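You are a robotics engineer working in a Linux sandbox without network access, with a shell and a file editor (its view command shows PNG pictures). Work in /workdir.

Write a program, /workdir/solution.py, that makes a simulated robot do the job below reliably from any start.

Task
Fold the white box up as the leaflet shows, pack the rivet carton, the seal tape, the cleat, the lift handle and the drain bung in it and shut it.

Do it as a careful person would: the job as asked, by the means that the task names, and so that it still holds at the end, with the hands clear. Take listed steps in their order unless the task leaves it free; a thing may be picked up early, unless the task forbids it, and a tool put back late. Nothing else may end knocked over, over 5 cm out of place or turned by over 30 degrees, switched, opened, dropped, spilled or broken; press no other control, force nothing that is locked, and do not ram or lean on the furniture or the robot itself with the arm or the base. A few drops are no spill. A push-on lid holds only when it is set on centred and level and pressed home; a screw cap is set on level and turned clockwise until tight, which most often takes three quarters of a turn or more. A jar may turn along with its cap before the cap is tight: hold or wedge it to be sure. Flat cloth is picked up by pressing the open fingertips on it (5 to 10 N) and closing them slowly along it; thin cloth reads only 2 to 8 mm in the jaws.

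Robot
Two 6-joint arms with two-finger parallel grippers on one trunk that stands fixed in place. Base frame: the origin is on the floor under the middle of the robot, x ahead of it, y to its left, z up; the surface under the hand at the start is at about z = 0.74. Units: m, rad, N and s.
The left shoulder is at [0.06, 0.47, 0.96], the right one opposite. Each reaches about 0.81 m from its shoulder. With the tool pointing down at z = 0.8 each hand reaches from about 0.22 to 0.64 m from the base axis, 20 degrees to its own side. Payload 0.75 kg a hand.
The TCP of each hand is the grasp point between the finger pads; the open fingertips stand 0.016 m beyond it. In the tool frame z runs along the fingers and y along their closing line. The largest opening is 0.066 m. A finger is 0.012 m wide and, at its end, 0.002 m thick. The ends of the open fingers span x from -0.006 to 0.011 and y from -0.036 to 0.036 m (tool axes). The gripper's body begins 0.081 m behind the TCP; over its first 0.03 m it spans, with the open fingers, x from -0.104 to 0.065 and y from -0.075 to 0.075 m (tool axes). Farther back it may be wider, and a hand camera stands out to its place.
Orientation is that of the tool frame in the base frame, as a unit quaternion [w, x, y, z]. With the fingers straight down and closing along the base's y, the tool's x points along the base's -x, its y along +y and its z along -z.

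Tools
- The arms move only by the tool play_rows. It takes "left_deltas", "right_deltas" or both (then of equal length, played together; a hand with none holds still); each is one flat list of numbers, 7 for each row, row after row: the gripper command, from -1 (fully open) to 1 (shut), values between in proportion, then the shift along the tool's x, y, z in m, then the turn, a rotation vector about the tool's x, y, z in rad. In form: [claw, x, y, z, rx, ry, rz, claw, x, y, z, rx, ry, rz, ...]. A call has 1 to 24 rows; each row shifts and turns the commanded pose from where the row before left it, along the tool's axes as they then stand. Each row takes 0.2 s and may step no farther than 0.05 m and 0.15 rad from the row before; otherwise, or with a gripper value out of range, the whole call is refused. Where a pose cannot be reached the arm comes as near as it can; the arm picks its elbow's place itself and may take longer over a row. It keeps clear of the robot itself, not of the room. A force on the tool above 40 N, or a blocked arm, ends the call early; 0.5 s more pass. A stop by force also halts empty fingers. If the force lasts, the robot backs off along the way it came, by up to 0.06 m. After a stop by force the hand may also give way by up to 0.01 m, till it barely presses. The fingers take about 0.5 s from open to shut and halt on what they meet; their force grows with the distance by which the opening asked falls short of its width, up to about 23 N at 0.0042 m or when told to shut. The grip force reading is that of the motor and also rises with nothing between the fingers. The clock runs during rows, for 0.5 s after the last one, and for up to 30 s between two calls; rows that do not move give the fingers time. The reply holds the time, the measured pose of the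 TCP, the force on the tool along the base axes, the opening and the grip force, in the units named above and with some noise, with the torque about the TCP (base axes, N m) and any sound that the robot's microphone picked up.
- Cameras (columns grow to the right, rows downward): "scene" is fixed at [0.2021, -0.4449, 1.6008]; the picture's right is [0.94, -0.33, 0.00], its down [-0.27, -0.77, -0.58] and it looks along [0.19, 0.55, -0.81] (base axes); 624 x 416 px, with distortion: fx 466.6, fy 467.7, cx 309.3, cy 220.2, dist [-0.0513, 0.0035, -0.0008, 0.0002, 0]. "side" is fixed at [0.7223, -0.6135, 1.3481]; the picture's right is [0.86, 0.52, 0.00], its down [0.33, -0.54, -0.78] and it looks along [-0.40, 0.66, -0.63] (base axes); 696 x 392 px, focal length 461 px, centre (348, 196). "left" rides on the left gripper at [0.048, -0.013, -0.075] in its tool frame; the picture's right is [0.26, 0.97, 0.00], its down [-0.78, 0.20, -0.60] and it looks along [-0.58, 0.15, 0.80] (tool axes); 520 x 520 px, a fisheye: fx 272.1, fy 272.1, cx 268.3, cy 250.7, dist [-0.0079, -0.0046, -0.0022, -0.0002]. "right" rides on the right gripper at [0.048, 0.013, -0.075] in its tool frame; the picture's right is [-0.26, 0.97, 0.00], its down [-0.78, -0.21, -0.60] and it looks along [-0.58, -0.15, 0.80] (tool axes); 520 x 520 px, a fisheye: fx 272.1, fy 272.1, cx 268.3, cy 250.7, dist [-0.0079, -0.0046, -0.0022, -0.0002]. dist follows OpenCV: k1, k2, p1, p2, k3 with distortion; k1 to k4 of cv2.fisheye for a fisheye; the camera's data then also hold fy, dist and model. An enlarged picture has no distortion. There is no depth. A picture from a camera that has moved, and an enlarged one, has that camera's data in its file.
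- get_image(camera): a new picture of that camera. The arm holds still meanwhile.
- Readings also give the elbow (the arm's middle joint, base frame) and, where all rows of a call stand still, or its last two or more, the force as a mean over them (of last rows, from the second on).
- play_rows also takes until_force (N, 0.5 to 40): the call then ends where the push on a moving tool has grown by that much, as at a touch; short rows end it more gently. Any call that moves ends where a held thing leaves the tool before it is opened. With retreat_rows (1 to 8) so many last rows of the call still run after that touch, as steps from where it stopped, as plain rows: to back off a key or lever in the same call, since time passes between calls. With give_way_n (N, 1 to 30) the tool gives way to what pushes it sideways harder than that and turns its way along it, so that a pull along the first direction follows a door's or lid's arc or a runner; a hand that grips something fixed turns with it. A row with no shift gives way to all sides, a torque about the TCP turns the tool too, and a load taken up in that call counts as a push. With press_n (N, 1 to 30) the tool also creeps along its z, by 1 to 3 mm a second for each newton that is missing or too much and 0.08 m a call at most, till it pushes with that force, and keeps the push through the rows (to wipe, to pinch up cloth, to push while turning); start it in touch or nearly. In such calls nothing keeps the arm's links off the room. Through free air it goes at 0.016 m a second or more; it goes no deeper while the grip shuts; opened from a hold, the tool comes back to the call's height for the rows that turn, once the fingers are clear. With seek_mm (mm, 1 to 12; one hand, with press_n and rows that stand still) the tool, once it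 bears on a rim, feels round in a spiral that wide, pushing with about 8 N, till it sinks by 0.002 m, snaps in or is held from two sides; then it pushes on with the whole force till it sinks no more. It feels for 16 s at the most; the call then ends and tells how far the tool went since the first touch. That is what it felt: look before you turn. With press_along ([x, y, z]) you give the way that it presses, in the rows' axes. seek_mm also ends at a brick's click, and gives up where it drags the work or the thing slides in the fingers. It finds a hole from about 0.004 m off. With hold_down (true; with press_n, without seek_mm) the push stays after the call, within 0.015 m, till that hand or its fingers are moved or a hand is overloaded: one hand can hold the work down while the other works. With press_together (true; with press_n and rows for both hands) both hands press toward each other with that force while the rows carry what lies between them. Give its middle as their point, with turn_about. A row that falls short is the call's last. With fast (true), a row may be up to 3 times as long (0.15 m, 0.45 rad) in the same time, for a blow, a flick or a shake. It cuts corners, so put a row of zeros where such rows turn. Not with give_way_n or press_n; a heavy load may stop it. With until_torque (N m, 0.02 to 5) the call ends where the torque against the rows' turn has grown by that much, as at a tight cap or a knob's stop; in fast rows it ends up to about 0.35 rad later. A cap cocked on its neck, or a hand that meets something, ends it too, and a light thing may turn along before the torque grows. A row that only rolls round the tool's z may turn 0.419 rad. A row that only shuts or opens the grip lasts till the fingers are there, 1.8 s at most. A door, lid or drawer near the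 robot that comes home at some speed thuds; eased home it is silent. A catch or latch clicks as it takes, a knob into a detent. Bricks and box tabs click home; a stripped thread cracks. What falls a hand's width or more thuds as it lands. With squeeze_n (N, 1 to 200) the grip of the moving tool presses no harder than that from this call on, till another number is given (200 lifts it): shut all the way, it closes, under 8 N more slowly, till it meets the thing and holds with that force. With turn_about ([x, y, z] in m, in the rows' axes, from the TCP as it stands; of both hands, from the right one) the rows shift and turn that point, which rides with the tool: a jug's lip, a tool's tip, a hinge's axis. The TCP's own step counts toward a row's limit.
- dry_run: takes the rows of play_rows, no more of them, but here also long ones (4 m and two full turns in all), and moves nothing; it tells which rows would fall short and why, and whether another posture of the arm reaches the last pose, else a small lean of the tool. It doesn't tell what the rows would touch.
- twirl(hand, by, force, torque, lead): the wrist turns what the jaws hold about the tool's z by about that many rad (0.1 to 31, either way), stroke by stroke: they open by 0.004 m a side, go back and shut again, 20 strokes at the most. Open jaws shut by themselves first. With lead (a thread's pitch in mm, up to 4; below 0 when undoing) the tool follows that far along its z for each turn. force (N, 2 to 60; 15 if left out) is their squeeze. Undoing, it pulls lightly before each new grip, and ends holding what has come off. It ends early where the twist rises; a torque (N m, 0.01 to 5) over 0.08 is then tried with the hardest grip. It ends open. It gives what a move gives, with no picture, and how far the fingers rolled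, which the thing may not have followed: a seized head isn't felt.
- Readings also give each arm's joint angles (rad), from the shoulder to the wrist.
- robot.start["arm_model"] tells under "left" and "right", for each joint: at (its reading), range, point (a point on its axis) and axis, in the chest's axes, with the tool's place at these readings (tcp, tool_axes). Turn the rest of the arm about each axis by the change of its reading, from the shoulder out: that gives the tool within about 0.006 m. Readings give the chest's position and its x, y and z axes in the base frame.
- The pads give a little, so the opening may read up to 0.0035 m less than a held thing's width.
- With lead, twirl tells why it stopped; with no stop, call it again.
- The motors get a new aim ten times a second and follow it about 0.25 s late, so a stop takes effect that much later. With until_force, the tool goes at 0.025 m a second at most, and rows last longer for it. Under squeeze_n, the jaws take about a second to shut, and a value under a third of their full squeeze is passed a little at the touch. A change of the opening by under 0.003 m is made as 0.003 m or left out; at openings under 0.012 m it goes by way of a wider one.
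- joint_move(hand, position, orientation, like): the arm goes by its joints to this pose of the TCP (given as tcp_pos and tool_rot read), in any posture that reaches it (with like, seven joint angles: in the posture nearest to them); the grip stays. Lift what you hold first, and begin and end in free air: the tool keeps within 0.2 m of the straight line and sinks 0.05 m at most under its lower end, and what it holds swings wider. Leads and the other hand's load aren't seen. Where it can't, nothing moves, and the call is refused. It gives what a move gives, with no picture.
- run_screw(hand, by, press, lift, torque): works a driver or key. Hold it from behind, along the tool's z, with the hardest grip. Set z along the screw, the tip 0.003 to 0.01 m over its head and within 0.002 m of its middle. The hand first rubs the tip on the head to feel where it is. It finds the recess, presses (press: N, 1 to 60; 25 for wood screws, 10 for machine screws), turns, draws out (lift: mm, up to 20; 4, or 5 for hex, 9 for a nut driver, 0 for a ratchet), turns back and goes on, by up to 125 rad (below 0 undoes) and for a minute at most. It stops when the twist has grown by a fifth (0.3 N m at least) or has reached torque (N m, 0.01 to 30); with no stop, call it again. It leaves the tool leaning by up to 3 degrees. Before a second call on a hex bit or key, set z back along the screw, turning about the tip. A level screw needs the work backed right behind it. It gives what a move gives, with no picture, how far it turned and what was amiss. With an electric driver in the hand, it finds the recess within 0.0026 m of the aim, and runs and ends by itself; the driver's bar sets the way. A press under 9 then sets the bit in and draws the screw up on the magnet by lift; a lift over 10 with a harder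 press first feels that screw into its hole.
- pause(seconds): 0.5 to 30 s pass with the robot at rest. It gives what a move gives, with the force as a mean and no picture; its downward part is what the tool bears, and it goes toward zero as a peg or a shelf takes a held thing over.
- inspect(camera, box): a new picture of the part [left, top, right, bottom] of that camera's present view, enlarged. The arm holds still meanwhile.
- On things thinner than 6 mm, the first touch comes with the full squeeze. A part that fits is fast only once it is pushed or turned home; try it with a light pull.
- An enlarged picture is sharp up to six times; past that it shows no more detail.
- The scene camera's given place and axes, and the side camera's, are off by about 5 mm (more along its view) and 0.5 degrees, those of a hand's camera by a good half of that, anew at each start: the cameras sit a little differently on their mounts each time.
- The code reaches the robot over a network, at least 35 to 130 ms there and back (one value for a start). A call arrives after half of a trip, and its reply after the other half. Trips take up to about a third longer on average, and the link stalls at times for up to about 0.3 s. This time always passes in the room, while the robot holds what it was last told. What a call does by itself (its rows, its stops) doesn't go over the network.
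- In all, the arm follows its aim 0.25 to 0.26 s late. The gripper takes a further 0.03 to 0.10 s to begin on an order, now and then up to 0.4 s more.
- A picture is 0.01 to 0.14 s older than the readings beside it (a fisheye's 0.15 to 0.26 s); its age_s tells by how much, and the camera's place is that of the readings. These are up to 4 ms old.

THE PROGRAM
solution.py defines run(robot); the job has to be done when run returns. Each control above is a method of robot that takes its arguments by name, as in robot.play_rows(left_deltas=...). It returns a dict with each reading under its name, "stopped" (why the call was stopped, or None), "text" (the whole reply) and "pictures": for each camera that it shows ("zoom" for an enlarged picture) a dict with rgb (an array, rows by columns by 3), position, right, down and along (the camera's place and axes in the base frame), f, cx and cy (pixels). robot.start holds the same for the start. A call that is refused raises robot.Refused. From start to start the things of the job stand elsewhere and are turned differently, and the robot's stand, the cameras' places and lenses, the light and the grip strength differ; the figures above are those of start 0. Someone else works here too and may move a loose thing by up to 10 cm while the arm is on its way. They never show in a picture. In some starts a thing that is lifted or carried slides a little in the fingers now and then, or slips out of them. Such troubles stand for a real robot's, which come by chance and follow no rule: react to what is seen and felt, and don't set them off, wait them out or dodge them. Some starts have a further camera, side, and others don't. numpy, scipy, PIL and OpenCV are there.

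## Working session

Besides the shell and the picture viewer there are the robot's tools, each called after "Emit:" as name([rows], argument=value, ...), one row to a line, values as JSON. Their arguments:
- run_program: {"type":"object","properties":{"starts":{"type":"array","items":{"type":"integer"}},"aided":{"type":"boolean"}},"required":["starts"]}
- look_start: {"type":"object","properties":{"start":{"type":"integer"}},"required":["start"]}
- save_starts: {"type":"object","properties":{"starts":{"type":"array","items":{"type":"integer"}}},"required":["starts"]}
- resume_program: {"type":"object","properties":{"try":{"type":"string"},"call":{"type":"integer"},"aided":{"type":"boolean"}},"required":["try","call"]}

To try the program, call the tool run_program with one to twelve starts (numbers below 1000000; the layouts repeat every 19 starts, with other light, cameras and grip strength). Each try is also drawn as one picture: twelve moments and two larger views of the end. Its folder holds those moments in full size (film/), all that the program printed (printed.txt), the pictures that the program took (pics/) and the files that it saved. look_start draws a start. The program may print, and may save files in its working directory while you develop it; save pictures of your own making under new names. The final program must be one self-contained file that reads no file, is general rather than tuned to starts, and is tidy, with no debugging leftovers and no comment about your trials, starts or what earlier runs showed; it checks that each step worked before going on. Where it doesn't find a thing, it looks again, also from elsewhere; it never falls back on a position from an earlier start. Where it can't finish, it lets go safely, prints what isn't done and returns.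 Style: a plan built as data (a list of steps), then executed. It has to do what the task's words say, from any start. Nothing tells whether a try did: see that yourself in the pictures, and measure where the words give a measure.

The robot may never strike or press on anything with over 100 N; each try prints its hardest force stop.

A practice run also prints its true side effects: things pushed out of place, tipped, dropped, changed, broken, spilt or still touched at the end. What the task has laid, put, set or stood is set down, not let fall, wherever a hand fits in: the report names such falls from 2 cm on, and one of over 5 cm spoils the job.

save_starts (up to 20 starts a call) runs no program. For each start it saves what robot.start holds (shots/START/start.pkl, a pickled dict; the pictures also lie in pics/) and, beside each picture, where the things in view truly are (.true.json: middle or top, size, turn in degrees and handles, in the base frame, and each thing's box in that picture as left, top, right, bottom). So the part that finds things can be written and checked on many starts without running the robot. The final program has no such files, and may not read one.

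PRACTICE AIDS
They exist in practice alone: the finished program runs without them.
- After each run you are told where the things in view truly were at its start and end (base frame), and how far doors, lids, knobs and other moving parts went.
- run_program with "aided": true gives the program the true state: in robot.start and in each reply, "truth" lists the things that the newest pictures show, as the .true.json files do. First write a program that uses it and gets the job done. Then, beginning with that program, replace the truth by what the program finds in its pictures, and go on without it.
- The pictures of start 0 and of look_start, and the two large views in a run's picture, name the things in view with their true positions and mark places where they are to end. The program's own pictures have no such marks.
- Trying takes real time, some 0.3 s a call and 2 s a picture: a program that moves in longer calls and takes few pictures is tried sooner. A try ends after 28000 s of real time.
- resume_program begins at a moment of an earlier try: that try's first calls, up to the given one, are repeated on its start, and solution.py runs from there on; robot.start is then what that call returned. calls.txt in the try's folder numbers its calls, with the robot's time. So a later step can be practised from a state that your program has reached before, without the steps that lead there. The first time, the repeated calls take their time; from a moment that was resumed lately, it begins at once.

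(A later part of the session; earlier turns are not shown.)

```bash
cd /workdir; cat dev/job.py
```

```text
# ---------------------------------------------------------------- the job
PARK = {"left": Goal([0.26, 0.42, 1.05], DOWN, OPEN), "right": Goal([0.27, -0.40, 1.03], DOWN, OPEN)}
ROLLED = {"front": 90, "top": 81, "inner": 99}
# Where the hands look from: place, lean, its heading, the camera's side. First round the blank, then over the table.
ROUND_BLANK = {
    "left": [((0, 0.10, 0.20), 0, 0, 180), ((0, 0.12, 0.15), 30, -60, 110), ((0.04, 0.04, 0.14), 30, 20, 120),
             ((0, 0, 0.14), 10, -45, 60), ((-0.05, 0.04, 0.14), 30, -140, 100), ((0, -0.02, 0.18), 10, 120, 220)],
    "right": [((0, -0.24, 0.20), 5, 90, 230), ((0, -0.16, 0.14), 35, 70, 270), ((0.05, -0.20, 0.13), 35, 10, 240),
              ((0, -0.12, 0.13), 50, 70, 150), ((-0.05, -0.18, 0.13), 35, 140, 300), ((0, -0.24, 0.12), 10, 60, 280)]}
OVER_TABLE = {
    "left": [((0.33, 0.04, 0.17), 0, 0, 150), ((0.46, 0.08, 0.17), 10, -45, 140)],
    "right": [((0.47, -0.08, 0.17), 15, 45, 100), ((0.55, -0.20, 0.17), 10, 30, 190), ((0.35, -0.22, 0.17), 0, 0, 180)]}


class Job:
    def __init__(self, robot):
        self.rig, self.box, self.taken_at, self.attempt = Rig(robot), None, {}, 0
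        self.things = {entry[0]: Thing(*entry) for entry in THINGS}

    # ------------------------------------------------------------ looking
    def tour(self, hand, stations, origin=(0, 0)):
        views = []
        for place, tilt, heading, side in stations:
            goal = Goal(np.add([*origin, TABLE], place), aim(lean(tilt, heading), x=level(side)), OPEN)
            self.rig.move(speed=0.2, rest=2, **{hand: self.rig.way(hand, self.rig.goal[hand], goal)})
            views.append(self.rig.look(hand))
            self.rig.learn_trim(hand)
        return views

    def survey(self):
        """Find the blank, calibrate arms and cameras on it, and find what else is on the table."""
        rig = self.rig
        rig.move(speed=0.2, **PARK)
        fixed, own = [rig.look(name) for name in rig.lenses if name not in HANDS], []
        rough = find_blank(fixed + [View(rig.robot.start["pictures"]["left"], "left")], [0.4, 0.1], 0.3,
                           np.radians(np.arange(-180, 180, 5)))[1]
        for h, farthest in zip(HANDS, (0.25, 0.16)):
            origin = np.clip(rough.t[:2, 3], (0.34, 0.05), (0.40, farthest))
            views = self.tour(h, ROUND_BLANK[h], origin) + self.tour(h, OVER_TABLE[h])
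            rig.cal.mount[h] = find_mount(views, rig.cal.mount[h])
            rig.move(speed=0.2, **{h: PARK[h]})
            own += views
        box, used = rig.cal.add(fixed + own, rough)
        require(min(map(used.count, HANDS)) >= 3, "the blank was not seen well")
        for view in own:
            rig.place(view)
        self.box, overhead = box, Overhead(own)
        self.note_things(overhead)
        rig.ground.survey(overhead, box, self.loose_things())
        for thing in self.things.values():
            if thing.t is None and self.follow_up(thing, overhead):
                rig.ground.survey(overhead, box, self.loose_things())

    def loose_things(self, but=None):
        return [t for t in self.things.values() if t.t is not None and t is not but]

    def note_things(self, overhead):
        for thing in self.things.values():
            score, t = thing.find(overhead, *WITHIN_REACH)
            if score > thing.sure:
                thing.t = t
            note_thing(thing, score, t)

    def pictures(self, hands, margin):
        balls = box_balls(self.box)[:, :3]
        middle = (balls.min(0) + balls.max(0)) / 2
        radius = np.linalg.norm(balls - middle, axis=1).max() + margin
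        return [self.rig.look(name) if name in HANDS else self.rig.look(name, middle, radius)
                for name in self.rig.lenses if name in hands or name not in HANDS]

    def watch(self, *hands, shift=0.012, loose=None):
        """Fit the box to new pictures from the fixed cameras and these hands; gives the pictures."""
        box, views = self.box.copy(), self.pictures(hands, shift)
        matched, sought = locate(box, views, shift, loose or {})
        compare(box, views, matched, sought, loose)
        require(matched.sum() > max(60, 0.3 * sought.sum()), "the box is not seen where it should be")
        self.box = box
        return views

    def find_box(self, creases):
        """Look for the box with both hands, from one side after another. A wing that was not yet turned cannot be square."""
        loose = {name: (-30 if "ear" in name else -4, min(self.box[name] + 55, 100) if "wing" in name else 100)
                 for name in creases}
        for heading in (0, 50, -50):
            x, y = np.clip(self.box.t[:2, 3], (0.3, 0.05), (0.42, 0.3))
            self.tour("left", [((x, y + 0.1, 0.25), 15, -60, 150 + heading)])
            self.tour("right", [((x, y - 0.22, 0.2), 30, 70, 250 + heading)])
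            with contextlib.suppress(Trouble):
                return self.watch(*HANDS, shift=0.13, loose=loose)
        raise Trouble("the box was not found")

    # ------------------------------------------------------------ small moves
    def local(self, hand):
        """The fingertips in the box's axes (mm)."""
        return (self.rig.tip(hand)[:3, 3] - [*self.box.t[:2, 3], TABLE]) @ rz(self.box.yaw) * 1000

    def go(self, hand, goal, above=0.0):
        """Travel to a place in free air; the other hand gives way if it is idle."""
        rig, other = self.rig, self.rig.goal[OTHER[hand]]
        if other.gap > 0.02 and not other.push.any() and rig.rooms(**rig.goal | {hand: goal})["the other arm"] < 0.02:
            rig.travel(OTHER[hand], PARK[OTHER[hand]], box_balls(self.box))
        rig.travel(hand, goal.but(UP * above, push=(0, 0, 0)), box_balls(self.box))

    def go_alone(self, hand, goal):
        self.park(OTHER[hand])
        self.go(hand, goal)

    def park(self, *hands):
        for h in hands or HANDS:
            if np.linalg.norm(self.rig.goal[h].p - PARK[h].p) > 0.01:
                self.go(h, PARK[h])

    def press(self, **goals):
        for h, goal in goals.items():
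            self.go(h, goal, 0.012)
            self.rig.settle(h, 0.002, tries=2)
        self.rig.move(speed=0.04, **goals)

    def hold(self, goal):
        if np.linalg.norm(goal.p - self.rig.goal["right"].p) > 0.012:
            self.press(right=goal)

    def lift(self, *hands, by=0.05):
        self.rig.move(rest=1, **{h: [self.rig.here(h), self.rig.here(h).but(UP * by)] for h in hands})

    def take(self, hand, goal, gap, thick=BOARD):
        """Come in with open jaws and shut them on board of that thickness."""
        self.rig.move(speed=0.07, **{hand: goal.but(gap=gap)})
        require(np.linalg.norm(self.rig.miss(hand)) < 0.009, "the fingers met something")
        self.rig.settle(hand, 0.002, tries=2)
        self.rig.move(rest=2, **{hand: goal})
        require(0.3 * thick < self.rig.gap(hand) < thick + 0.003, "the fingers missed the board")

    def let_go(self, hand, gap, back=0.04):
        rig = self.rig
        here = rig.here(hand).but(gap=gap)
        rig.move(rest=1, **{hand: [here] * 3 + [rig.past_deck(hand, backed(here, k * back)) for k in (0.5, 1)]})

    def hold_tray(self):
        if np.linalg.norm(wall_grip(self.box).p - self.rig.goal["right"].p) > 0.02:
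            self.go("right", backed(wall_grip(self.box), 0.055, 0.04))
            self.watch("right")
            self.take("right", wall_grip(self.box), 0.04, 3 * BOARD)
            self.rig.move(right=self.rig.goal["right"].but(push=-4 * UP))

    def leave_tray(self):
        if np.linalg.norm(wall_grip(self.box).p - self.rig.goal["right"].p) < 0.02:
            self.let_go("right", 0.03, 0.06)

    # ------------------------------------------------------------ making room
    def best_place(self, paths, things, rising, needed, wanted=0.006):
        """The merit of the place for the box, near where it lies, that leaves most room, and the box at that place."""
        rig, now = self.rig, np.array([*self.box.t[:2, 3], self.box.yaw])
        states = [self.box] + [self.box.copy({rising: angle}) for angle in (20, 40) if rising]
        shape = np.unique(np.vstack([box_balls(box.put(0, 0, 0), 0.015) for box in states]), axis=0)

        def merit(p, least):
            cost, balls = 0.012 * np.linalg.norm((p - now) * [1, 1, 0.15]), shape.copy()
            balls[:, :2] = shape[:, :2] @ rz(p[2])[:2, :2].T + p[:2]
            clear = min(rig.ground.room(balls), off_deck(balls))
            room = wanted if p is now else min(wanted, clear - 0.003, 5 * clear)
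            if rising:
                room = min(room, off_deck(balls) - 0.009)
            for thing in things:
                room = min(room, 0.2 * (cdist(balls[:, :2], thing.t[None, :2, 3]).min() - 0.06))
            for path in paths(self.box.put(*p)) if room - cost > least else ():
                room = min(room, rig.room(**path)) if room - cost > least else room
            return room - cost

        stay = merit(now, -1)
        best = max(stay + 0.002, needed), now
        if stay < 0.001:
            grid = list(itertools.product(np.arange(0.30, 0.47, 0.03), np.arange(0.06, 0.31, 0.04), (-0.4, -0.2, 0, 0.2)))
            steps = np.array(list(itertools.product((-1, 0, 1), repeat=3))) * [0.01, 0.014, 0.07]
            for k in range(3):
                for p in best[1] + steps / k if k else np.array(grid):
                    best = max(best, (merit(p, best[0]), p), key=first)
            note_place(stay, best, paths)
        return best[0], self.box.put(*best[1])

    def clear_place(self, paths, rising, merit):
        """Move a thing to pack aside, if it keeps the box from a place of more merit; tells whether there was one."""
        self.rig.ground.mark([])
        better, place = self.best_place(paths, (), rising, -1)
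        thing = next((t for t in self.loose_things() if better > merit + 0.003 and off_box(place, t, t.t) < 0.005), None)
        if thing:
            self.carry(thing, lambda packer: packer.aside(place))
        self.rig.ground.mark(self.loose_things())
        return bool(thing)

    def make_room(self, paths, things=(), rising=None, needed=-1):
        """Bring the box to where there is room for the hands' paths, for taking these things and for a rising panel."""
        for attempt in range(7):
            merit, place = self.best_place(paths, things, rising, needed)
            if rising and merit < -0.007 and self.clear_place(paths, rising, merit):
                continue
            step = difference(place.t, self.box.t)
            length = np.linalg.norm(step * [1, 1, 1, 0, 0, 0.15])
            if length < 0.008:
                return
            way = [self.box.put(*(self.box.t[:2, 3] + k * step[:2]), self.box.yaw + k * step[5]) for k in np.linspace(0, 1, 6)]
            sides = [s for s in SIDES if self.box[SIDES[s]] > 75]
            self.leave_tray()
            self.drag(way, sides) if sides else self.slide(way, length, 5 + 1.5 * attempt)

    def slide(self, way, length, force):
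        """Slide the flat blank with both hands pressing on it, as far as they have room; it follows them only in part."""
        rig = self.rig
        for count, front in ((6, (-155, -100)), (4, (-155, -100)), (3, (-155, -100, -40))):
            pads = {h: rig.roomiest({h: pad_path(way[:count], h, u, v, tilt, skew)} for v in vs for skew in (0, -20, 20)
                                    for tilt in (20, 32, 44) for u in (0, -60, 70))[h]
                    for h, vs in zip(HANDS, ((150, 40), front))}
            if rig.room(**pads) > -0.002:
                break
        self.press(**{h: pads[h][0] for h in HANDS})
        for h in HANDS:
            rig.learn_fingers(h)
        print("   fingers", *[round(rig.cal.fingers[h][2, 3] * 1000, 1) for h in HANDS])
        drag = {h: force * unit(pads[h][-1].p - pads[h][0].p) for h in HANDS}
        rig.move(speed=0.14, **{h: [g.but(push=g.push + drag[h]) for g in pads[h][1:]] for h in HANDS})
        self.box = way[count // 2]
        self.lift(*HANDS, by=0.08)
        self.watch(*HANDS, shift=0.025 + 0.55 * length)

    def drag(self, way, sides):
        """Move the box by one of its upright sides."""
        self.park("right")
        paths = ([side_grip(box, s, tilt).but(gap=0.034) for box in way] for tilt in (0, 20) for s in sides)
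        path = self.rig.roomiest({"left": [backed(p[0], 0.05)] + p + [backed(p[-1], 0.05)]} for p in paths)["left"]
        self.go("left", path[0])
        self.take("left", path[1].but(gap=0), 0.034)
        self.rig.move(left=[g.but(UP * 0.001, gap=0) for g in path[1:-1]])
        self.box = way[-1]
        self.let_go("left", 0.034, 0.09)
        self.watch("left", shift=0.025)

    # ------------------------------------------------------------ folding
    def fold_side(self, s):
        name = SIDES[s]
        for roll_up, below in ((self.pinch_ear, 14), (self.span_side, 3), (self.pinch_ear, 14)):
            if self.box[name] < below:
                roll_up(s)
                self.box[name] = 20
                self.go("left", side_push(self.box, s, 20, 20), 0.05)
                self.watch("left", shift=0.045, loose={name: (0, 40)})
        require(self.box[name] >= 14, "the side did not come off the table")
        if self.box[name] < 82:
            self.raise_side(s)

    def pinch_ear(self, s):
        """Roll the flat side up by its front ear, pinched by its edges."""
        rig = self.rig
        self.make_room(lambda box: [{"left": [ear_pinch(box, s, 105, -166, 50, 0)] + ear_roll(box, s, (25, 48))},
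                                    side_hands(box, s)], rising=SIDES[s])
        self.go_alone("left", ear_pinch(self.box, s, 105, -166, 50, 0).but(UP * 0.014))
        self.watch("left")
        box, slit = self.box, (102.3, 103.4, 101.2)[self.attempt % 3]
        rig.move(speed=0.03, left=ear_pinch(box, s, 105, -164, 50, 0))
        rig.creep("left", [ear_pinch(box, s, slit, v, 50, 0) for v in (-158, -153, -149, -145, -141, -136, -130)])
        rig.move(speed=0.03, left=ear_pinch(box, s, slit, -129.5, 50))
        rig.move(rest=1, left=ear_pinch(box, s, 104).but(gap=0.028))
        rig.move(speed=0.06, rest=3, left=ear_roll(box, s, [5], 8) + ear_roll(box, s, (12, 24, 36, 48), 17))
        show("roll", "left"), peek(r=0, cams=["left"])
        rig.move(speed=0.06, rest=1, left=ear_roll(box, s, [38], 10) + ear_roll(box, s, [28])
                 + [ear_roll(box, s, [22])[0].but(gap=0.048)])

    def span_side(self, s):
        """Roll the flat side up between the fingertips. The inner one holds by friction, so the squeeze begins gently."""
        rig = self.rig
        self.make_room(lambda box: [{"left": [side_span(box, s, 60, a) for a in (0, 25, 46)]}, side_hands(box, s)],
                       rising=SIDES[s])
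        self.go_alone("left", side_span(self.box, s, 60).but(UP * 0.017))
        self.watch("left")
        rig.move(left=side_span(self.box, s, 60).but(UP * 0.007))
        rig.settle("left", tries=3)
< truncated lines 278-436 >
...)
            self.watch("left", loose={"back": (0, 80)})
        require(self.box["back"] > 26, "the lid does not stay off the table")

    def fold_wing(self, s):
        """Turn the wing in by its faces."""
        rig, name = self.rig, SIDES[s] + " wing"

        def path(box, count):
            return wing_turn(box, s, np.linspace(box[name], 138, count))

        if self.box[name] < 66:
            self.make_room(lambda box: [{"right": wall_grip(box), "left": [backed(path(box, 1)[0], 0.05, 0.05)] + path(box, 4)}])
            self.hold_tray()
            self.go("left", backed(path(self.box, 1)[0], 0.05, 0.05))
            self.watch("left", loose={"back": (20, 65)})
            self.take("left", path(self.box, 1)[0], 0.05)
            rig.move(speed=0.07, rest=8, left=path(self.box, 9))
            rig.move(speed=0.07, left=wing_turn(self.box, s, (120, 105, 90, 78)))
            self.box[name] = 75
            self.let_go("left", 0.025, 0.06)
            self.watch("left", loose={"back": (20, 65), name: (0, 80)})
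        require(self.box[name] > 55, "the wing does not stay up")

    def crease_wing(self, s):
        """Pinch the wing down on the lid, rolling the hand so that nothing has to slide; it springs back to square."""
        rig, name = self.rig, SIDES[s] + " wing"

        def path(box):
            return wing_pinch(box, s, ((74, 38), (95, 24), (116, 4), (132, -12), (143, -18), (165, 0)), 4 - s)

        self.fold_wing(s)
        if self.box[name] < 88:
            self.make_room(lambda box: [{"right": wall_grip(box), "left": [backed(path(box)[0], 0.105, OPEN)] + path(box)[::2]}])
            self.hold_tray()
            self.go("left", backed(path(self.box)[0], 0.105, OPEN))
            self.watch("left", loose={"back": (20, 65)})
            rig.move(speed=0.07, left=path(self.box)[0].but(gap=OPEN))
            rig.settle("left", 0.002, tries=2)
            rig.move(speed=0.05, rest=14, left=path(self.box)[:1] * 2 + path(self.box))
            show(name, "left"), peek(0, 100, 0.16, w=80)
            if rig.reply["left_gripper_force"] > 0.6:  # the wing is still under the finger
                release = wing_pinch(self.box, s, ((145, 8), (125, 17), (105, 25), (85, 32)), 8)
                rig.move(speed=0.07, left=[g.but(gap=g.gap + 0.005) for g in release])
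                self.box[name] = 93
            self.let_go("left", OPEN, 0.105)
            self.watch("left", loose={"back": (20, 65), name: (20, self.box[name] + 5)})
        require(self.box[name] >= 88, "the wing does not stay square")

    def fold_flap(self):
        """Turn the flap up by its faces. It stays short of square: its spring is what holds the lid shut."""
        rig = self.rig

        def path(box, count):
            return flap_turn(box, np.linspace(box.lid_angles, (35, 0, 118), count))

        if self.box["flap"] < 55:
            self.make_room(lambda box: [{"right": wall_grip(box), "left": [backed(path(box, 1)[0], 0.04, 0.05)] + path(box, 4)}])
            self.hold_tray()
            self.go("left", backed(path(self.box, 1)[0], 0.04, 0.05))
            self.watch("left", loose={"back": (15, 65)})
            self.take("left", path(self.box, 1)[0], 0.05)
            rig.move(rest=12, left=path(self.box, 9))
            rig.move(left=flap_turn(self.box, np.linspace((35, 0, 118), (42, 0, 66), 5)))
            self.box["flap"] = 66
            self.let_go("left", 0.03)
            self.watch("left", loose={"back": (10, 80), "flap": (0, 110)})
        self.leave_tray()
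        require(self.box["flap"] > 50, "the flap does not stay up")

    # ------------------------------------------------------------ packing
    def ready_tray(self):
        """Bring the tray within the right hand's reach, if there is room for it."""
        self.make_room(lambda box: [slot_reach(box, "right", thing) for thing in self.things.values()],
                       self.loose_things(), needed=-0.004)
        self.park()

    def seek_thing(self, thing, near=None):
        """Look for a thing where it should be, then all over the table; tells whether it was seen."""
        if near is not None and self.look_at(thing, near):
            return True
        views = []
        for h in HANDS:
            self.park()
            views += self.tour(h, OVER_TABLE[h])
        overhead = Overhead(views, self.box)
        self.note_things(overhead)
        return self.follow_up(thing, overhead)

    def follow_up(self, thing, overhead):
        """Look closely at the likeliest places for a thing, one after another; tells whether it was seen."""
        ruled_out = [other.t[:3, 3] for other in self.loose_things(but=thing)]
        for _ in range(3):
            score, t = thing.find(overhead, *WITHIN_REACH, ruled_out)
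            if score > 0.15 and self.look_at(thing, t[:3, 3]):
                return True
            ruled_out.append(t[:3, 3])
        return False

    def look_at(self, thing, near):
        """Look for a thing at a place, from another slant at each attempt; tells whether it was seen."""
        tilts = np.roll((0, 20, 40), -self.attempt)
        (hand, goal), = self.rig.roomiest({h: look_down(h, near, tilt)} for tilt in tilts for h in HANDS[::-1]).items()
        self.go_alone(hand, goal)
        return self.sight(thing, hand, near)

    def sight(self, thing, hand, near):
        score, t = thing.find(Overhead([self.rig.look(hand)], self.box), near, 0.12)
        thing.t = t if score > thing.sure else None
        note_thing(thing, score, t)
        return score > thing.sure

    def pack(self, name):
        for _ in range(8):
            if name in self.things:
                self.advance(self.things[name])
        require(name not in self.things, f"the {name} could not be held")

    def advance(self, thing):
        """Bring a thing into the box or nearer to it. Every other attempt first brings the tray to the right hand."""
        rig, hands = self.rig, HANDS[self.attempt % 2:]
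        require(thing.t is not None or self.seek_thing(thing), f"the {thing.name} was not found")
        rig.ground.mark(self.loose_things())
        self.make_room(lambda box: [rig.roomiest(slot_reach(box, h, thing) for h in hands)], [thing])
        self.carry(thing, Packer.plan)

    def carry(self, thing, plan):
        """Move a thing as a packer plans it, if a last look shows it where it was planned for."""
        self.rig.ground.mark(self.loose_things(but=thing))
        planned, (hand, grip, place) = thing.t, plan(Packer(self.rig, self.box, thing))
        print("   plan", hand, grip, in_tray(self.box, place))
        hover = before_grasp(thing, planned, *grip)
        self.go_alone(hand, hover)
        if not self.sight(thing, hand, planned[:3, 3]):
            require(self.seek_thing(thing, planned[:3, 3]), f"the {thing.name} was not found")
            self.go_alone(hand, hover)
        if thing.align(planned):
            self.shift(thing, hand, grip, place)

    def record(self, thing, t):
        """Keep where a thing now lies; once in the tray, it is no longer among those to pack."""
        thing.t = t
        if in_tray(self.box, t):
            del self.things[thing.name]

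    def shift(self, thing, hand, grip, place):
        """Take a thing and set it down at a place; if it is lost on the way, see where it went."""
        rig, width, squeeze = self.rig, thing.width(grip[0]), thing.squeeze
        take, drop = grasp(thing, thing.t, *grip), grasp(thing, place, *grip[:2], 0, *grip[3:]).but(gap=0)
        drawn = len(grip) > 3
        lift = UP * (0.001 if drawn else CARRY)

        def held():
            return bool(0.4 * width < rig.gap(hand) < width + (0.024 if drawn else 0.012))

        def lower(goal):
            rig.settle(hand, 0.0015, tries=2, squeeze=squeeze)
            rig.move(speed=0.05, squeeze=squeeze, **{hand: goal})
            for _ in range(2):
                if rig.miss(hand)[2] < -0.003 and rig.reply[hand + "_ft_force"][2] < 6:
                    rig.settle(hand, axes=UP, tries=1, squeeze=squeeze)

        rig.move(**{hand: take.but(UP * 0.028)})
        lower(take)
        show("take", hand)
        require(rig.miss(hand)[2] > -0.007, "the fingers met something")
        rig.move(rest=7, squeeze=squeeze, **{hand: take.but(gap=0)})
        self.taken_at[hand], rig.lost_at = take, take.p
        show("shut", hand)
        for path in ([take.but(lift, gap=0)], rig.detour(hand, take.but(lift), drop.but(lift))):
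            if held():
                rig.move(speed=0.12, squeeze=squeeze, **{hand: path})
        if held() and in_tray(self.box, place):
            slot = inv(self.box.t) @ place
            self.watch(hand, shift=0.035)
            place = self.box.t @ slot
            drop = grasp(thing, place, *grip[:2]).but(gap=0)
            rig.move(squeeze=squeeze, **{hand: drop.but(UP * CARRY)})
        if held():
            lower(drop)
        show("drop", hand)
        arrived = held()
        del self.taken_at[hand]
        if arrived:
            self.record(thing, place)
        here = rig.here(hand).but(gap=min(rig.gap(hand) + 0.007, OPEN))
        rig.move(**{hand: [here] * 4 + [here.but(UP * (drop.p[2] + CARRY - here.p[2]))]})
        if not arrived:
            thing.fell()
            if not self.seek_thing(thing, rig.lost_at):
                require(in_tray(self.box, pose(rig.lost_at, DOWN), 0.03), f"the {thing.name} was lost")
                thing.t = self.box.t
            self.record(thing, thing.t)

    # ------------------------------------------------------------ shutting
    def shut_box(self):
        if self.box["back"] + self.box["lid"] < 170:
            self.shut_lid()
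        self.park("right")
        views = self.watch("left", shift=0.025, loose=dict.fromkeys(("back", "lid"), (0, 95)))
        require(self.box["back"] + self.box["lid"] >= 170, "the lid does not stay shut")
        require(not any(splayed(self.box, views, side + " wing") for side in SIDES.values()), "a wing sticks out")

    def shut_lid(self):
        """Raise the back wall, fold the lid down with the wings inside, tuck the flap in and press the lid home."""
        rig = self.rig

        def lid_angle():
            _, v, z = self.local("left")
            return np.degrees(np.arctan2(76.5 - v, z - 50.6)) + 1.5

        def paths(box):
            return [{"left": lid_raise(box)[::3], "right": from_front(box, -100, 40)},
                    {"left": [lid_push(box, a, 90) for a in (60, 84)],
                     "right": [flap_push(box, 60, 66, 10), from_front(box, -62, 62)]}]

        rig.ground.mark(self.loose_things())
        if self.box["lid"] < 20:  # a lid that is bent already leaves no room for taking the tray by a side
            self.make_room(paths)
        self.go("right", from_front(self.box, -100, 40).but(gap=0.05), 0.08)
        self.go("left", lid_raise(self.box)[0])
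        self.watch(*HANDS, loose={"back": (15, 70)})
        box = self.box
        rig.move(right=[from_front(box, *place) for place in ((-100, 100), (-100, 40), (-80, 40))])
        self.box = box.copy({"back": 50, "lid": 38})
        rig.move(speed=0.08, left=lid_raise(box))
        rig.move(speed=0.04, left=[lid_push(box, *step) for step in np.linspace((max(box["lid"], 30), 60), (60, 90), 4)])
        show(f"lid {lid_angle():.0f}"), peek(r=0, cams=["right"])
        require(lid_angle() > 53, "the wings did not go in")
        rig.move(right=[from_front(box, -105, z) for z in (50, 115)])
        lid = lid_angle()
        rig.move(right=flap_push(box, lid, box["flap"], 10))
        rig.settle("right", 0.002, tries=2)
        show(f"ready {lid:.0f}"), peek(r=0, cams=["right"])
        rig.move(speed=0.04, right=[flap_push(box, lid, a) for a in (box["flap"], 82, 98)])
        show("tuck"), peek(r=0, cams=["right"])
        rig.move(speed=0.03, left=lid_push(box, 70, 90, 1), right=from_front(box, -63, 69))
        show("entry"), peek(r=0, cams=["right"])
        for place in ((-61, 60), (-55, 64), (-50, 65), (-45, 66)):  # a flap that lands on the wall is pushed off inwards
            rig.move(speed=0.02, left=lid_push(box, 78, 90, 1), right=from_front(box, *place))
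            show(f"over {lid_angle():.1f}"), peek(r=0, cams=["right"])
            if lid_angle() > 76:
                break
        require(lid_angle() > 76, "the flap does not clear the wall")
        rig.move(speed=0.03, left=lid_push(box, 84, 90, 5), right=from_front(box, -74, 62))
        show(f"in {lid_angle():.0f}"), peek(r=0, cams=["right"])
        require(lid_angle() > 80, "the flap did not go in")
        rig.move(right=[from_front(box, -110, 75), from_front(box, -150, 120).but(gap=0.06)])
        rig.move(speed=0.04, rest=10, left=lid_push(box, 90, 90, 16))
        show("down", "left"), peek(r=0, cams=["right"])
        self.box = box.copy({"back": 88, "lid": 92, "flap": 88})
        self.lift("left", by=0.14)
        rig.wait(3)

    # ------------------------------------------------------------ when a step has failed
    def stand_back(self):
        """Set down what is held, let go and take the hands away."""
        rig = self.rig
        for h in HANDS:
            with contextlib.suppress(Trouble):
                if h in self.taken_at:
                    back = self.taken_at.pop(h).but(gap=0)
                    above = rig.goal[h].but(UP * max(back.p[2] + CARRY - rig.goal[h].p[2], 0))
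                    rig.move(squeeze=7, **{h: [above] + rig.detour(h, above, back.but(UP * CARRY)) + [back]})
            with contextlib.suppress(Trouble):
                if np.linalg.norm(rig.goal[h].p - PARK[h].p) > 0.01:
                    self.let_go(h, min(rig.gap(h) + 0.016, OPEN), 0.06)
        if self.box:
            self.box = pitched(self.box, 0)
            self.park()


FRONT, LID = list(ROLLED), ["back", "lid", "flap"]
# Each step: what it is, how it is done and with what, and the creases that it may have moved if it fails.
PLAN = [
    ("find the blank and the things", Job.survey, (), []),
    *[(f"fold the {SIDES[s]} side up", Job.fold_side, (s,), [SIDES[s], ear_name(s, -1), ear_name(s, 1)]) for s in (1, -1)],
    *[(f"fold the {ear_name(*ear)} in", Job.fold_ear, ear, [ear_name(*ear)]) for ear in ((-1, 1), (1, 1), (1, -1), (-1, -1))],
    ("raise the front wall", Job.raise_front, (), ["front"]),
    ("roll the inner wall over", Job.roll_front, (), FRONT),
    ("press the tabs home", Job.lock_front, (), FRONT),
    ("lift the lid off the table", Job.stand_lid, (), ["back"]),
    *[(f"{verb} the {SIDES[s]} wing", step, (s,), ["back", SIDES[s] + " wing"])
      for s in (1, -1) for verb, step in (("fold", Job.fold_wing), ("crease", Job.crease_wing))],
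    ("fold the flap", Job.fold_flap, (), LID),
    ("bring the tray near the things", Job.ready_tray, (), []),
    *[(f"pack the {entry[0]}", Job.pack, entry[:1], []) for entry in THINGS],
    ("shut the lid", Job.shut_box, (), LID),
    ("take the hands away", Job.park, (), []),
]
```

```bash
cd /workdir; sed -n 1,330p dev/vision.py
```

```text
# ---------------------------------------------------------------- the box and how it is seen
TABLE, BOARD = 0.74, 0.003
UP = np.array([0.0, 0.0, 1.0])


def box_panels():
    """Each panel: parent, a point of its crease, the way out from it, outline (mm), cut edges."""
    def both(half):
        return half + [(-u, v) for u, v in half[::-1]]

    tabs = [(99.2, -132.5), (95.8, -179.7), (73.5, -179.7), (71.5, -182.7), (40.5, -182.7), (38.5, -179.7)]
    out = {
        "base": (None, (0, 0), (1, 0), both([(101.5, -76.5), (101.5, 76.5)]), []),
        "front": ("base", (0, -76.5), (0, -1), both([(103, -76.5), (103, -125.6)]), [0, 2]),
        "top": ("front", (0, -125.6), (0, -1), both([(99.2, -125.6), (99.2, -132.5)]), [0, 2]),
        "inner": ("top", (0, -132.5), (0, -1), both(tabs), range(11)),
        "back": ("base", (0, 76.5), (0, 1), both([(101.8, 76.5), (101.8, 125.6)]), [0, 2]),
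        "lid": ("back", (0, 125.6), (0, 1), both([(96.5, 125.6), (96.5, 268.5)]), []),
        "flap": ("lid", (0, 268.5), (0, 1), both([(92.7, 268.5), (81, 310)]), [0, 1, 2]),
    }
    for s, name in ((-1, "near"), (1, "far")):
        def at(points):
            return [(s * u, v) for u, v in points]
        out[name] = ("base", (s * 101.5, 0), (s, 0), at([(101.5, -74), (151, -74), (151, 74), (101.5, 74)]), [1])
        out[name + " front ear"] = (name, (s * 127, -73), (0, -1), at(
            [(105.2, -73), (105.2, -133.5), (139, -133.5), (149.2, -113.5), (149.2, -73)]), range(4))
        out[name + " back ear"] = (name, (s * 127, 73), (0, 1), at(
            [(105, 73), (105, 129.6), (139, 129.6), (149.2, 109.6), (149.2, 73)]), range(4))
        out[name + " wing"] = ("lid", (s * 96.5, 197), (s, 0), at(
            [(96.5, 132), (104.5, 133.5), (113.5, 138.5), (122, 148.5), (130, 160), (138.5, 177), (138.5, 246.5),
             (96.5, 263)]), range(7))
    return out


PANELS = box_panels()
NAMES = list(PANELS)
INDEX = {name: k for k, name in enumerate(NAMES)}
OUTLINES = [np.array(PANELS[name][3], float) / 1000 for name in NAMES]


def cut_edges(step=0.004):
    """Points along the cut edges of the flat blank: panel, place, outward normal."""
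    rows = []
    slots = [np.array([(37.7, -72.7), (37.7, -68), (74.5, -68), (74.5, -72.7)]) * [s, 1] / 1000 for s in (-1, 1)]
    shapes = [(k, OUTLINES[k], PANELS[name][4], 1) for k, name in enumerate(NAMES)]
    for k, poly, cuts, out in shapes + [(0, slot, [1, 3], -1) for slot in slots]:
        nxt = np.roll(poly, -1, 0)
        turn = out * np.sign(np.sum(poly[:, 0] * nxt[:, 1] - poly[:, 1] * nxt[:, 0]))
        for e in cuts:
            d = nxt[e] - poly[e]
            count = int(np.linalg.norm(d) / step)
            rows += [[k, *(poly[e] + d * (j + 0.5) / count), 0, *(turn * unit([d[1], -d[0]])), 0] for j in range(count)]
    rows = np.array(rows)
    return rows[:, 0].astype(int), rows[:, 1:4], rows[:, 4:7]


def carried_by():
    """[i, k] tells whether the crease of panel k moves panel i."""
    m = np.eye(len(NAMES), dtype=bool)
    for k, name in enumerate(NAMES[1:], 1):
        m[k] |= m[INDEX[PANELS[name][0]]]
    return m


EDGE_PANEL, EDGE_AT, EDGE_OUT = cut_edges()
CARRIED = carried_by()


def in_polygon(p, poly):
    a, b = poly[None], np.roll(poly, -1, 0)[None]
    x, y = p[:, :1], p[:, 1:2]
    span = b[..., 1] - a[..., 1]
    cross = a[..., 0] + (y - a[..., 1]) * (b[..., 0] - a[..., 0]) / np.where(span == 0, 1e-12, span)
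    return (((a[..., 1] > y) != (b[..., 1] > y)) & (x < cross)).sum(1) % 2 == 1


class Box:
    """The place of the box's floor (under its middle) and the angle of every crease."""

    def __init__(self, x, y, yaw):
        self.t = pose([x, y, TABLE], rz(yaw))
        self.angles, self.locked = np.zeros(len(NAMES)), {}

    def copy(self, angles=()):
        other = Box(0, 0, 0)
        other.t, other.angles, other.locked = self.t.copy(), self.angles.copy(), self.locked
        for name in angles:
            other[name] = angles[name]
        return other

    def put(self, x, y, yaw):
        other = self.copy()
        other.t = Box(x, y, yaw).t
        return other

    def lock(self):
        """From now on the tray is rigid."""
        self.locked = {name: 90 for name in NAMES if name.endswith(("front", "far", "ear"))} | {"top": 87, "inner": 93}
        self.angles = self.copy(self.locked).angles

    @property
    def lid_angles(self):
        return [self[name] for name in ("back", "lid", "flap")]

    @property
    def yaw(self):
        return np.arctan2(self.t[1, 0], self.t[0, 0])

    def __getitem__(self, name):
        return np.degrees(self.angles[INDEX[name]])

    def __setitem__(self, name, degrees):
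        self.angles[INDEX[name]] = np.radians(degrees)

    def frames(self):
        """For each panel: its transform from the flat blank, a point of its crease, the crease's axis."""
        ts, points, axes = [self.t @ pose(UP * BOARD / 2, np.eye(3))], [self.t[:3, 3]], [UP]
        for k, name in enumerate(NAMES[1:], 1):
            parent, at, out = PANELS[name][:3]
            p, a, t = np.array([*at, 0]) / 1000, np.array([out[1], -out[0], 0.0]), ts[INDEX[parent]]
            r = rotm(a * self.angles[k])
            ts.append(t @ pose(p - r @ p, r))
            points.append(t[:3, :3] @ p + t[:3, 3])
            axes.append(t[:3, :3] @ a)
        return np.array(ts), np.array(points), np.array(axes)

    def seen_edges(self, eye, pick=slice(None)):
        """Points on the cut edges, their outward normals, the normals of their panels and whether the eye sees them."""
        ts, panel = self.frames()[0], EDGE_PANEL[pick]
        r = ts[panel, :3, :3]
        p, free = np.einsum("nij,nj->ni", r, EDGE_AT[pick]) + ts[panel, :3, 3], np.ones(len(panel), bool)
        for k, t in enumerate(ts):
            a, e = (p - t[:3, 3]) @ t[:3, :3], (eye - t[:3, 3]) @ t[:3, :3]
            i = np.flatnonzero((a[:, 2] * e[2] < 0) & (panel != k) & free)
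            if len(i):
                hit = a[i] + (e - a[i]) * (a[i, 2] / (a[i, 2] - e[2]))[:, None]
                free[i[in_polygon(hit, OUTLINES[k])]] = False
        return p, np.einsum("nij,nj->ni", r, EDGE_OUT[pick]), r[:, :, 2], free


class View(Camera):
    """A picture made ready for finding the rims of white board."""

    def __init__(self, pic, name, q=None):
        super().__init__(pic)
        self.name, self.q, self.given = name, q, self.t.copy()
        rgb = cv2.GaussianBlur(self.rgb.astype(np.float32), (0, 0), 0.8)
        self.white = np.percentile(rgb[..., 0], 95)
        self.blue = rgb[..., 2] / self.white
        smooth = cv2.GaussianBlur(rgb, (0, 0), 1.2)
        self.pale = (smooth[..., 2] + 1) / (smooth[..., 0] + 1)
        self.dark = smooth[..., 0] < 0.45 * self.white
        bulk = cv2.morphologyEx((self.dark & (self.pale > 0.7)).astype(np.uint8), cv2.MORPH_OPEN, np.ones((7, 7)))
        self.hidden = cv2.dilate(bulk, np.ones((9, 9))).astype(np.float32)

    def to_rim(self):
        """For each of twelve directions: how far each pixel is from a step that way from white to brown."""
        gx, gy = (cv2.Sobel(-self.pale, cv2.CV_32F, k, 1 - k) for k in (1, 0))
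        steps = (cv2.Canny(np.int16(gx * 1000), np.int16(gy * 1000), 110, 220, L2gradient=True) > 0) & (self.hidden == 0)
        way = np.arctan2(gy, gx)
        return np.array([cv2.distanceTransform(np.uint8(~(steps & (np.cos(way - k * np.pi / 6) > 0.9))), cv2.DIST_L2, 3)
                         for k in range(12)])

    def to_line(self):
        """How far each pixel is from a thin dark line."""
        dip = cv2.morphologyEx(self.blue, cv2.MORPH_BLACKHAT, np.ones((11, 11)))
        return cv2.distanceTransform(np.uint8((dip < 0.07) | (self.hidden > 0)), cv2.DIST_L2, 3)

    def bare(self):
        """How deep each pixel lies in the bare table. Board seen edge-on or from below is brown too, but not smooth."""
        brown = (self.pale < 0.72 * np.percentile(self.pale[~self.dark], 95)) & (self.hidden == 0)
        deep = cv2.distanceTransform(np.uint8(brown), cv2.DIST_L2, 3) > 6
        if deep.any():
            light = cv2.GaussianBlur(self.rgb.mean(2, dtype=np.float32), (0, 0), 0.8)
            detail = cv2.GaussianBlur(np.abs(light - cv2.GaussianBlur(light, (0, 0), 1.6)), (0, 0), 1.0)
            brown &= ~deep | (detail < 3.2 * np.median(detail[deep]))
        return cv2.distanceTransform(np.uint8(brown), cv2.DIST_L2, 3)

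    def pixels(self, p, length):
        """How many pixels a length spans at these points."""
        return 1.5 + length * self.f[0] / np.linalg.norm(p - self.t[:3, 3], axis=-1)

    def stray(self, p, slack):
        """How clearly (0 to 1) the table shows where these points of board should be."""
        return np.clip(sample(self.bare, self.project(p), 0.0) / self.pixels(p, slack) - 0.5, 0, 1)

    def support(self, p, n, slack):
        """How well (0 to 1) rim points with pixel normals n lie on such steps, when they may be off by slack (m)."""
        u = np.round(self.project(p)).astype(int)
        inside = np.clip(u, 0, np.array(self.pale.shape[::-1]) - 1)
        way = np.round(np.arctan2(n[:, 1], n[:, 0]) * 6 / np.pi).astype(int) % 12
        return np.maximum(1 - self.to_rim[way, inside[..., 1], inside[..., 0]] / self.pixels(p, slack), 0) * (u == inside).all(-1)

    def rims(self, box, pick=slice(None)):
        """The rims of the faces turned to the camera: points, pixels, outward pixel normals, whether in sight."""
        p, out, face, free = box.seen_edges(self.t[:3, 3], pick)
        slant = self.facing(p, face)
        p = p + face * (np.sign(slant) * BOARD / 2)[:, None]
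        u = self.project(p)
        t = self.project(p + 1e-4 * np.cross(face, out)) - u
        n = np.column_stack([t[:, 1], -t[:, 0]]) / np.maximum(np.linalg.norm(t, axis=1), 1e-9)[:, None]
        n *= np.sign(((self.project(p + 1e-4 * out) - u) * n).sum(1))[:, None]
        return p, u, n, free & (np.abs(slant) > 0.1)

    def facing(self, p, normal):
        """The cosines between normals and the way to the camera; zero where the picture does not show the point."""
        ray = self.t[:3, 3] - p
        shown = (ray @ self.t[:3, 2] < -0.02) & (sample(self.hidden, self.project(p), 1.0) < 0.01)
        return shown * (ray * normal).sum(1) / np.linalg.norm(ray, axis=1)

    def evidence(self, box, pick):
        """How much speaks for these edges: steps from white to brown at the rims, dark lines where a cut faces the camera."""
        p, out, _, free = box.seen_edges(self.t[:3, 3], pick)
        rim, _, n, shown = self.rims(box, pick)
        steps = shown * self.support(rim, n, 0.003) - 1.5 * self.stray(p, 0.004)
        lines = np.maximum(1 - sample(self.to_line, self.project(p)) / self.pixels(p, 0.002), 0) - 0.3
        return steps[(out[:, 2] > -0.7) | (p[:, 2] > TABLE + 0.012)].sum() + lines[free & (self.facing(p, out) > 0.4)].sum()


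def nudged(t, x):
    return pose(t[:3, 3] + x[:3], rotm(x[3:]) @ t[:3, :3])


def difference(a, b):
    return np.r_[a[:3, 3] - b[:3, 3], rotv(a[:3, :3] @ b[:3, :3].T)]


def refine(box, views, reaches, place, creases, slack):
    """Fit the box's place, its creases and the cameras to the rims seen; the last three are how far each may be off."""
    n = 6 + len(NAMES)
    sigma = np.maximum(np.r_[place, creases, np.tile(slack, len(views))], 1e-7)
    x, before, cams = np.zeros(len(sigma)), box.copy(), [v.t.copy() for v in views]
    for reach in reaches:
        _, points, axes = box.frames()
        found = []
        for j, v in enumerate(views):
            p, u, nrm, free = v.rims(box)
            v.sought, v.matched = free, np.zeros(len(p), bool)
            if not free.any():
                continue
            i = np.flatnonzero(free)
            off, depth = find_steps(v.blue, u[i], nrm[i], reach, v.hidden)
            i, off = i[depth > 0.06], off[depth > 0.06]
            v.matched[i] = np.abs(off) < 1.3
            p, u, nrm = p[i], u[i], nrm[i]
            g = np.column_stack([((v.project(p + 1e-5 * e) - u) * nrm).sum(1) / 1e-5 for e in np.eye(3)])
            jac = np.zeros((len(i), len(x)))
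            jac[:, :3], jac[:, 3:6] = g, np.cross(p - box.t[:3, 3], g)
            jac[:, 6:n] = (np.cross(axes[None], p[:, None] - points[None]) * g[:, None]).sum(2) * CARRIED[EDGE_PANEL[i]]
            jac[:, n + 6 * j:n + 6 * j + 6] = -np.hstack([g, np.cross(p - v.t[:3, 3], g)])
            found.append((jac * sigma, off, np.hypot(0.7, 0.0007 * np.linalg.norm(g, axis=1))))
        if not found:
            return np.zeros((len(x), len(x)))
        jac, off, noise = (np.concatenate(a) for a in zip(*found))
        dx = np.zeros(len(x))
        for scale in (0.7, 0.4, 0.25, 0.25):
            w = noise ** -2.0 / (1 + ((off - jac @ dx) / (scale * reach + 0.3)) ** 2) ** 2
            info = jac.T * w @ jac
            dx = np.linalg.solve(info + np.eye(len(x)), jac.T * w @ off - x / sigma)
        x += dx * sigma
        box.t, box.angles = nudged(before.t, x[:6]), before.angles + x[6:n]
        for j, v in enumerate(views):
            v.t = nudged(cams[j], x[n + 6 * j:n + 6 * j + 6])
    return info / np.outer(sigma, sigma)


def seek_place(box, views, shift, turn, pick=slice(None)):
    """Move the box on the table, by up to shift and turn, to where its rims are best seen."""
    cell = max(shift / 14, 0.003)
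    offsets = table_grid((0, 0), round(shift / cell) * cell, cell, 0).reshape(-1, 1, 3)
    rims, centre, best = [v.rims(box, pick) for v in views], box.t[:3, 3], (-1, None)
    for a in np.linspace(-turn, turn, 1 + 2 * int(turn * 0.15 / cell + 0.5)):
        score = sum(v.support((p[free][::2] - centre) @ rz(a).T + centre + offsets, n[free][::2], 1.5 * cell).sum(1)
                    for v, (p, _, n, free) in zip(views, rims))
        score = (score + 1) * (1 - 0.1 * (offsets[:, 0] ** 2).sum(1) / shift ** 2 - 0.1 * (a / turn) ** 2)
        best = max(best, (score.max(), np.r_[offsets[score.argmax(), 0], 0, 0, a]), key=first)
    box.t = nudged(box.t, best[1])


def seek_crease(box, views, name, low, high):
    """Set a crease to the angle at which the rims that it carries are best seen."""
    pick, prior = np.flatnonzero(CARRIED[EDGE_PANEL, INDEX[name]]), box[name]

    def score(angle):
        return sum(v.evidence(box.copy({name: angle}), pick) for v in views) - 4 * min(abs(angle - prior) / 30, 1)

    box[name] = max(np.arange(low, high + 1, 2.0), key=score)


def splayed(box, views, name):
    """Whether a panel that should be folded is plainly seen sticking out."""
    pick = np.flatnonzero(EDGE_PANEL == INDEX[name])
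    return max(sum(v.evidence(box.copy({name: angle}), pick) for v in views) for angle in range(-10, 31, 4)) > 35


def seek_lid(box, views):
    """Set the back wall and the lid together; the lid's folded edges count too, where they border on bare table."""
    pick, corners = np.flatnonzero(CARRIED[EDGE_PANEL, INDEX["back"]]), OUTLINES[INDEX["lid"]]
    ring = np.linspace(corners, np.roll(corners, -1, 0), 20).reshape(-1, 2)
    rings = [np.c_[ring + k * (ring - corners.mean(0)), np.zeros(len(ring))] for k in (0, 0.26)]

    def tried(angles):
        return box.copy({"back": angles[0], "lid": np.clip(angles[1] - angles[0], 0, 94)})

    def score(angles):
        t = tried(angles).frames()[0][INDEX["lid"]]
        rim, beyond = (p @ t[:3, :3].T + t[:3, 3] for p in rings)
        seen = sum(v.evidence(tried(angles), pick) + np.sum(v.stray(beyond, 0.002) - 3 * v.stray(rim, 0.004)) for v in views)
        return seen - min(abs(angles[1] - box["back"] - box["lid"]), 15)

    most = box["back"] + box["lid"] + 30  # it may have sprung open, but it never shuts by itself
    best = max(((back, back + lid) for back in range(24, 89, 8) for lid in range(0, 97, 4) if back + lid < most), key=score)
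    box.angles = tried(max(best + np.array(list(itertools.product((-4, 0, 4), (-2, 0, 2)))), key=score)).angles


def table_grid(centre, half, cell, z):
    s = np.arange(-half, half + cell / 2, cell)
    x, y = np.meshgrid(centre[0] + s, centre[1] + s)
    return np.stack([x, y, np.full_like(x, z)], -1)


def find_blank(views, centre, half, yaws, cell=0.005):
    """The place at which the flat blank best explains the pale patch on the table, and how well."""
    grid = table_grid(centre, half + 0.35, cell, TABLE + BOARD)
    votes = 0
```

```bash
cd /workdir; cat dev/base.py | sed -n 1,171p; ls runs/144_start427/pics | tail -8
```

```text
"""Fold a flat mailer box up, pack five things in it and shut it, with two arms.

The job is the list PLAN near the end. A model of the box (its place and the angle of every crease) is fitted to the
pictures before and after each step; the hands' paths are worked out from that model and checked against it.
"""
import contextlib
import functools
import itertools
import re

import numpy as np
import cv2
from scipy.spatial.transform import Rotation as Rot
from scipy.optimize import least_squares
from scipy.spatial.distance import cdist
from scipy import ndimage

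HANDS = ("left", "right")
SIDE = {"left": 1.0, "right": -1.0}
OTHER = {"left": "right", "right": "left"}


def first(pair):
    return pair[0]


def unit(v):
    v = np.asarray(v, float)
    return v / np.linalg.norm(v)


def rotm(v):
    return cv2.Rodrigues(np.asarray(v, float))[0]


def rotv(m):
    return Rot.from_matrix(m).as_rotvec()


def rx(a):
    c, s = np.cos(a), np.sin(a)
    return np.array([[1, 0, 0], [0, c, -s], [0, s, c]])


def ry(a):
    c, s = np.cos(a), np.sin(a)
    return np.array([[c, 0, s], [0, 1, 0], [-s, 0, c]])


def rz(a):
    c, s = np.cos(a), np.sin(a)
    return np.array([[c, -s, 0], [s, c, 0], [0, 0, 1]])


def pose(p, r):
    t = np.eye(4)
    t[:3, :3], t[:3, 3] = r, p
    return t


def inv(t):
    return pose(-t[:3, :3].T @ t[:3, 3], t[:3, :3].T)


def read_pose(reply, hand):
    w, x, y, z = reply[hand + "_tool_rot"]
    return pose(reply[hand + "_tcp_pos"], Rot.from_quat([x, y, z, w]).as_matrix())


DOWN = np.diag([-1.0, 1.0, -1.0])
UPPER, FORE, HAND = np.array([0.05955, 0.0, 0.3]), 0.3, 0.1998
LIMITS = np.array([[-3.05, 3.05], [-1.81, 1.22], [0.035, 2.95], [-3.05, 3.05], [-1.83, 2.199], [-3.05, 3.05]])


def shoulder(hand):
    return np.array([0.06, 0.47 * SIDE[hand], 0.96])


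def chain(hand, q):
    """Tool pose, and a point on each joint's axis with that axis."""
    s = -SIDE[hand]
    r1 = rz(s * q[0])
    r2 = r1 @ ry(q[1])
    r3 = r2 @ ry(q[2])
    r4 = r3 @ rz(s * q[3])
    r5 = r4 @ ry(q[4])
    p0 = shoulder(hand)
    elbow = p0 + r2 @ UPPER
    wrist = elbow + FORE * r3[:, 2]
    points = np.array([p0, p0, elbow, wrist, wrist, wrist])
    axes = np.array([[0, 0, s], r1[:, 1], r1[:, 1], s * r3[:, 2], r4[:, 1], s * r5[:, 2]])
    return pose(wrist + HAND * r5[:, 2], r5 @ rz(s * q[5])), points, axes


def fk(hand, q):
    return chain(hand, q)[0]


def jacobian(hand, q):
    t, points, axes = chain(hand, q)
    return np.vstack([np.cross(axes, t[:3, 3] - points).T, axes.T])


def ik(hand, t):
    """Joint angles (elbow up, wrist bent forward) for a tool pose; stretched out when it is too far."""
    s = -SIDE[hand]
    w = t[:3, 3] - HAND * t[:3, 2] - shoulder(hand)
    head, d, a = np.arctan2(w[1], w[0]), np.linalg.norm(w), np.linalg.norm(UPPER)
    d = min(d, a + FORE - 1e-4)
    skew = np.arctan2(UPPER[0], UPPER[2])
    q2 = np.arctan2(np.hypot(w[0], w[1]), w[2]) - np.arccos((a * a + d * d - FORE ** 2) / (2 * a * d)) - skew
    q3 = np.pi - np.arccos((a * a + FORE ** 2 - d * d) / (2 * a * FORE)) + skew
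    m = (rz(head) @ ry(q2 + q3)).T @ t[:3, :3]
    return np.array([s * head, q2, q3, s * np.arctan2(m[1, 2], m[0, 2]), np.arccos(np.clip(m[2, 2], -1, 1)),
                     s * np.arctan2(m[2, 1], -m[2, 0])])


class Camera:
    """A picture with its lens and its place."""

    def __init__(self, pic):
        self.rgb = np.asarray(pic["rgb"])
        self.f = np.array([pic["f"], pic.get("fy", pic["f"])], float)
        self.c = np.array([pic["cx"], pic["cy"]], float)
        self.model, self.dist = pic.get("model"), pic.get("dist")
        u, _, vt = np.linalg.svd(np.column_stack([pic["right"], pic["down"], pic["along"]]))
        self.t = pose(pic["position"], u @ vt)

    def lens(self, p):
        """Pixels of points given in the camera's axes."""
        if self.model == "fisheye":
            r = np.maximum(np.hypot(p[..., 0], p[..., 1]), 1e-9)
            th, k = np.arctan2(r, p[..., 2]), self.dist
            t2 = np.minimum(th, 1.6) ** 2
            xy = p[..., :2] * (th * (1 + t2 * (k[0] + t2 * (k[1] + t2 * (k[2] + t2 * k[3])))) / r)[..., None]
        else:
            xy = p[..., :2] / np.maximum(p[..., 2:], 1e-4)
            if self.dist is not None:
                k1, k2, p1, p2, k3 = self.dist
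                x, y = np.clip(xy[..., 0], -1.5, 1.5), np.clip(xy[..., 1], -1.5, 1.5)
                r2 = x * x + y * y
                g = 1 + r2 * (k1 + r2 * (k2 + r2 * k3))
                xy = np.stack([x * g + 2 * p1 * x * y + p2 * (r2 + 2 * x * x),
                               y * g + p1 * (r2 + 2 * y * y) + 2 * p2 * x * y], -1)
        return xy * self.f + self.c - 0.5

    def project(self, p):
        return self.lens((np.asarray(p, float) - self.t[:3, 3]) @ self.t[:3, :3])


def sample(img, px, border=0.0):
    px = np.clip(np.asarray(px, np.float32), -50, 5000)
    flat = px.reshape(-1, px.shape[-2], 2)
    out = cv2.remap(img, flat[..., 0], flat[..., 1], cv2.INTER_LINEAR, borderValue=border)
    return out.reshape(px.shape[:-1] + img.shape[2:])


def find_steps(img, u, n, reach, hidden=None):
    """Where the picture darkens most along the normals n from the pixels u: offset and depth."""
    s = np.arange(-reach - 1.5, reach + 1.6, 0.5)
    px = u[:, None] + n[:, None] * s[None, :, None]
    profile = sample(img, px)
    fall = profile[:, :-4] - profile[:, 4:]
    if hidden is not None:
        fall = fall * (sample(hidden, px, 1.0)[:, 2:-2] < 0.01)
    s = s[2:-2]
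    k = 1 + np.argmax((fall * (1 - 0.4 * (s / (reach + 1)) ** 2))[:, 1:-1], axis=1)
    i = np.arange(len(k))
    a, b, c = fall[i, k - 1], fall[i, k], fall[i, k + 1]
    depth = np.where((b >= a) & (b >= c), b, 0)
    return s[k] + 0.25 * np.clip((a - c) / np.minimum(a - 2 * b + c, -1e-6), -2, 2), depth
675_zoom.json
675_zoom.png
692_zoom.json
692_zoom.png
693_left.json
693_left.png
694_zoom.json
694_zoom.png
```

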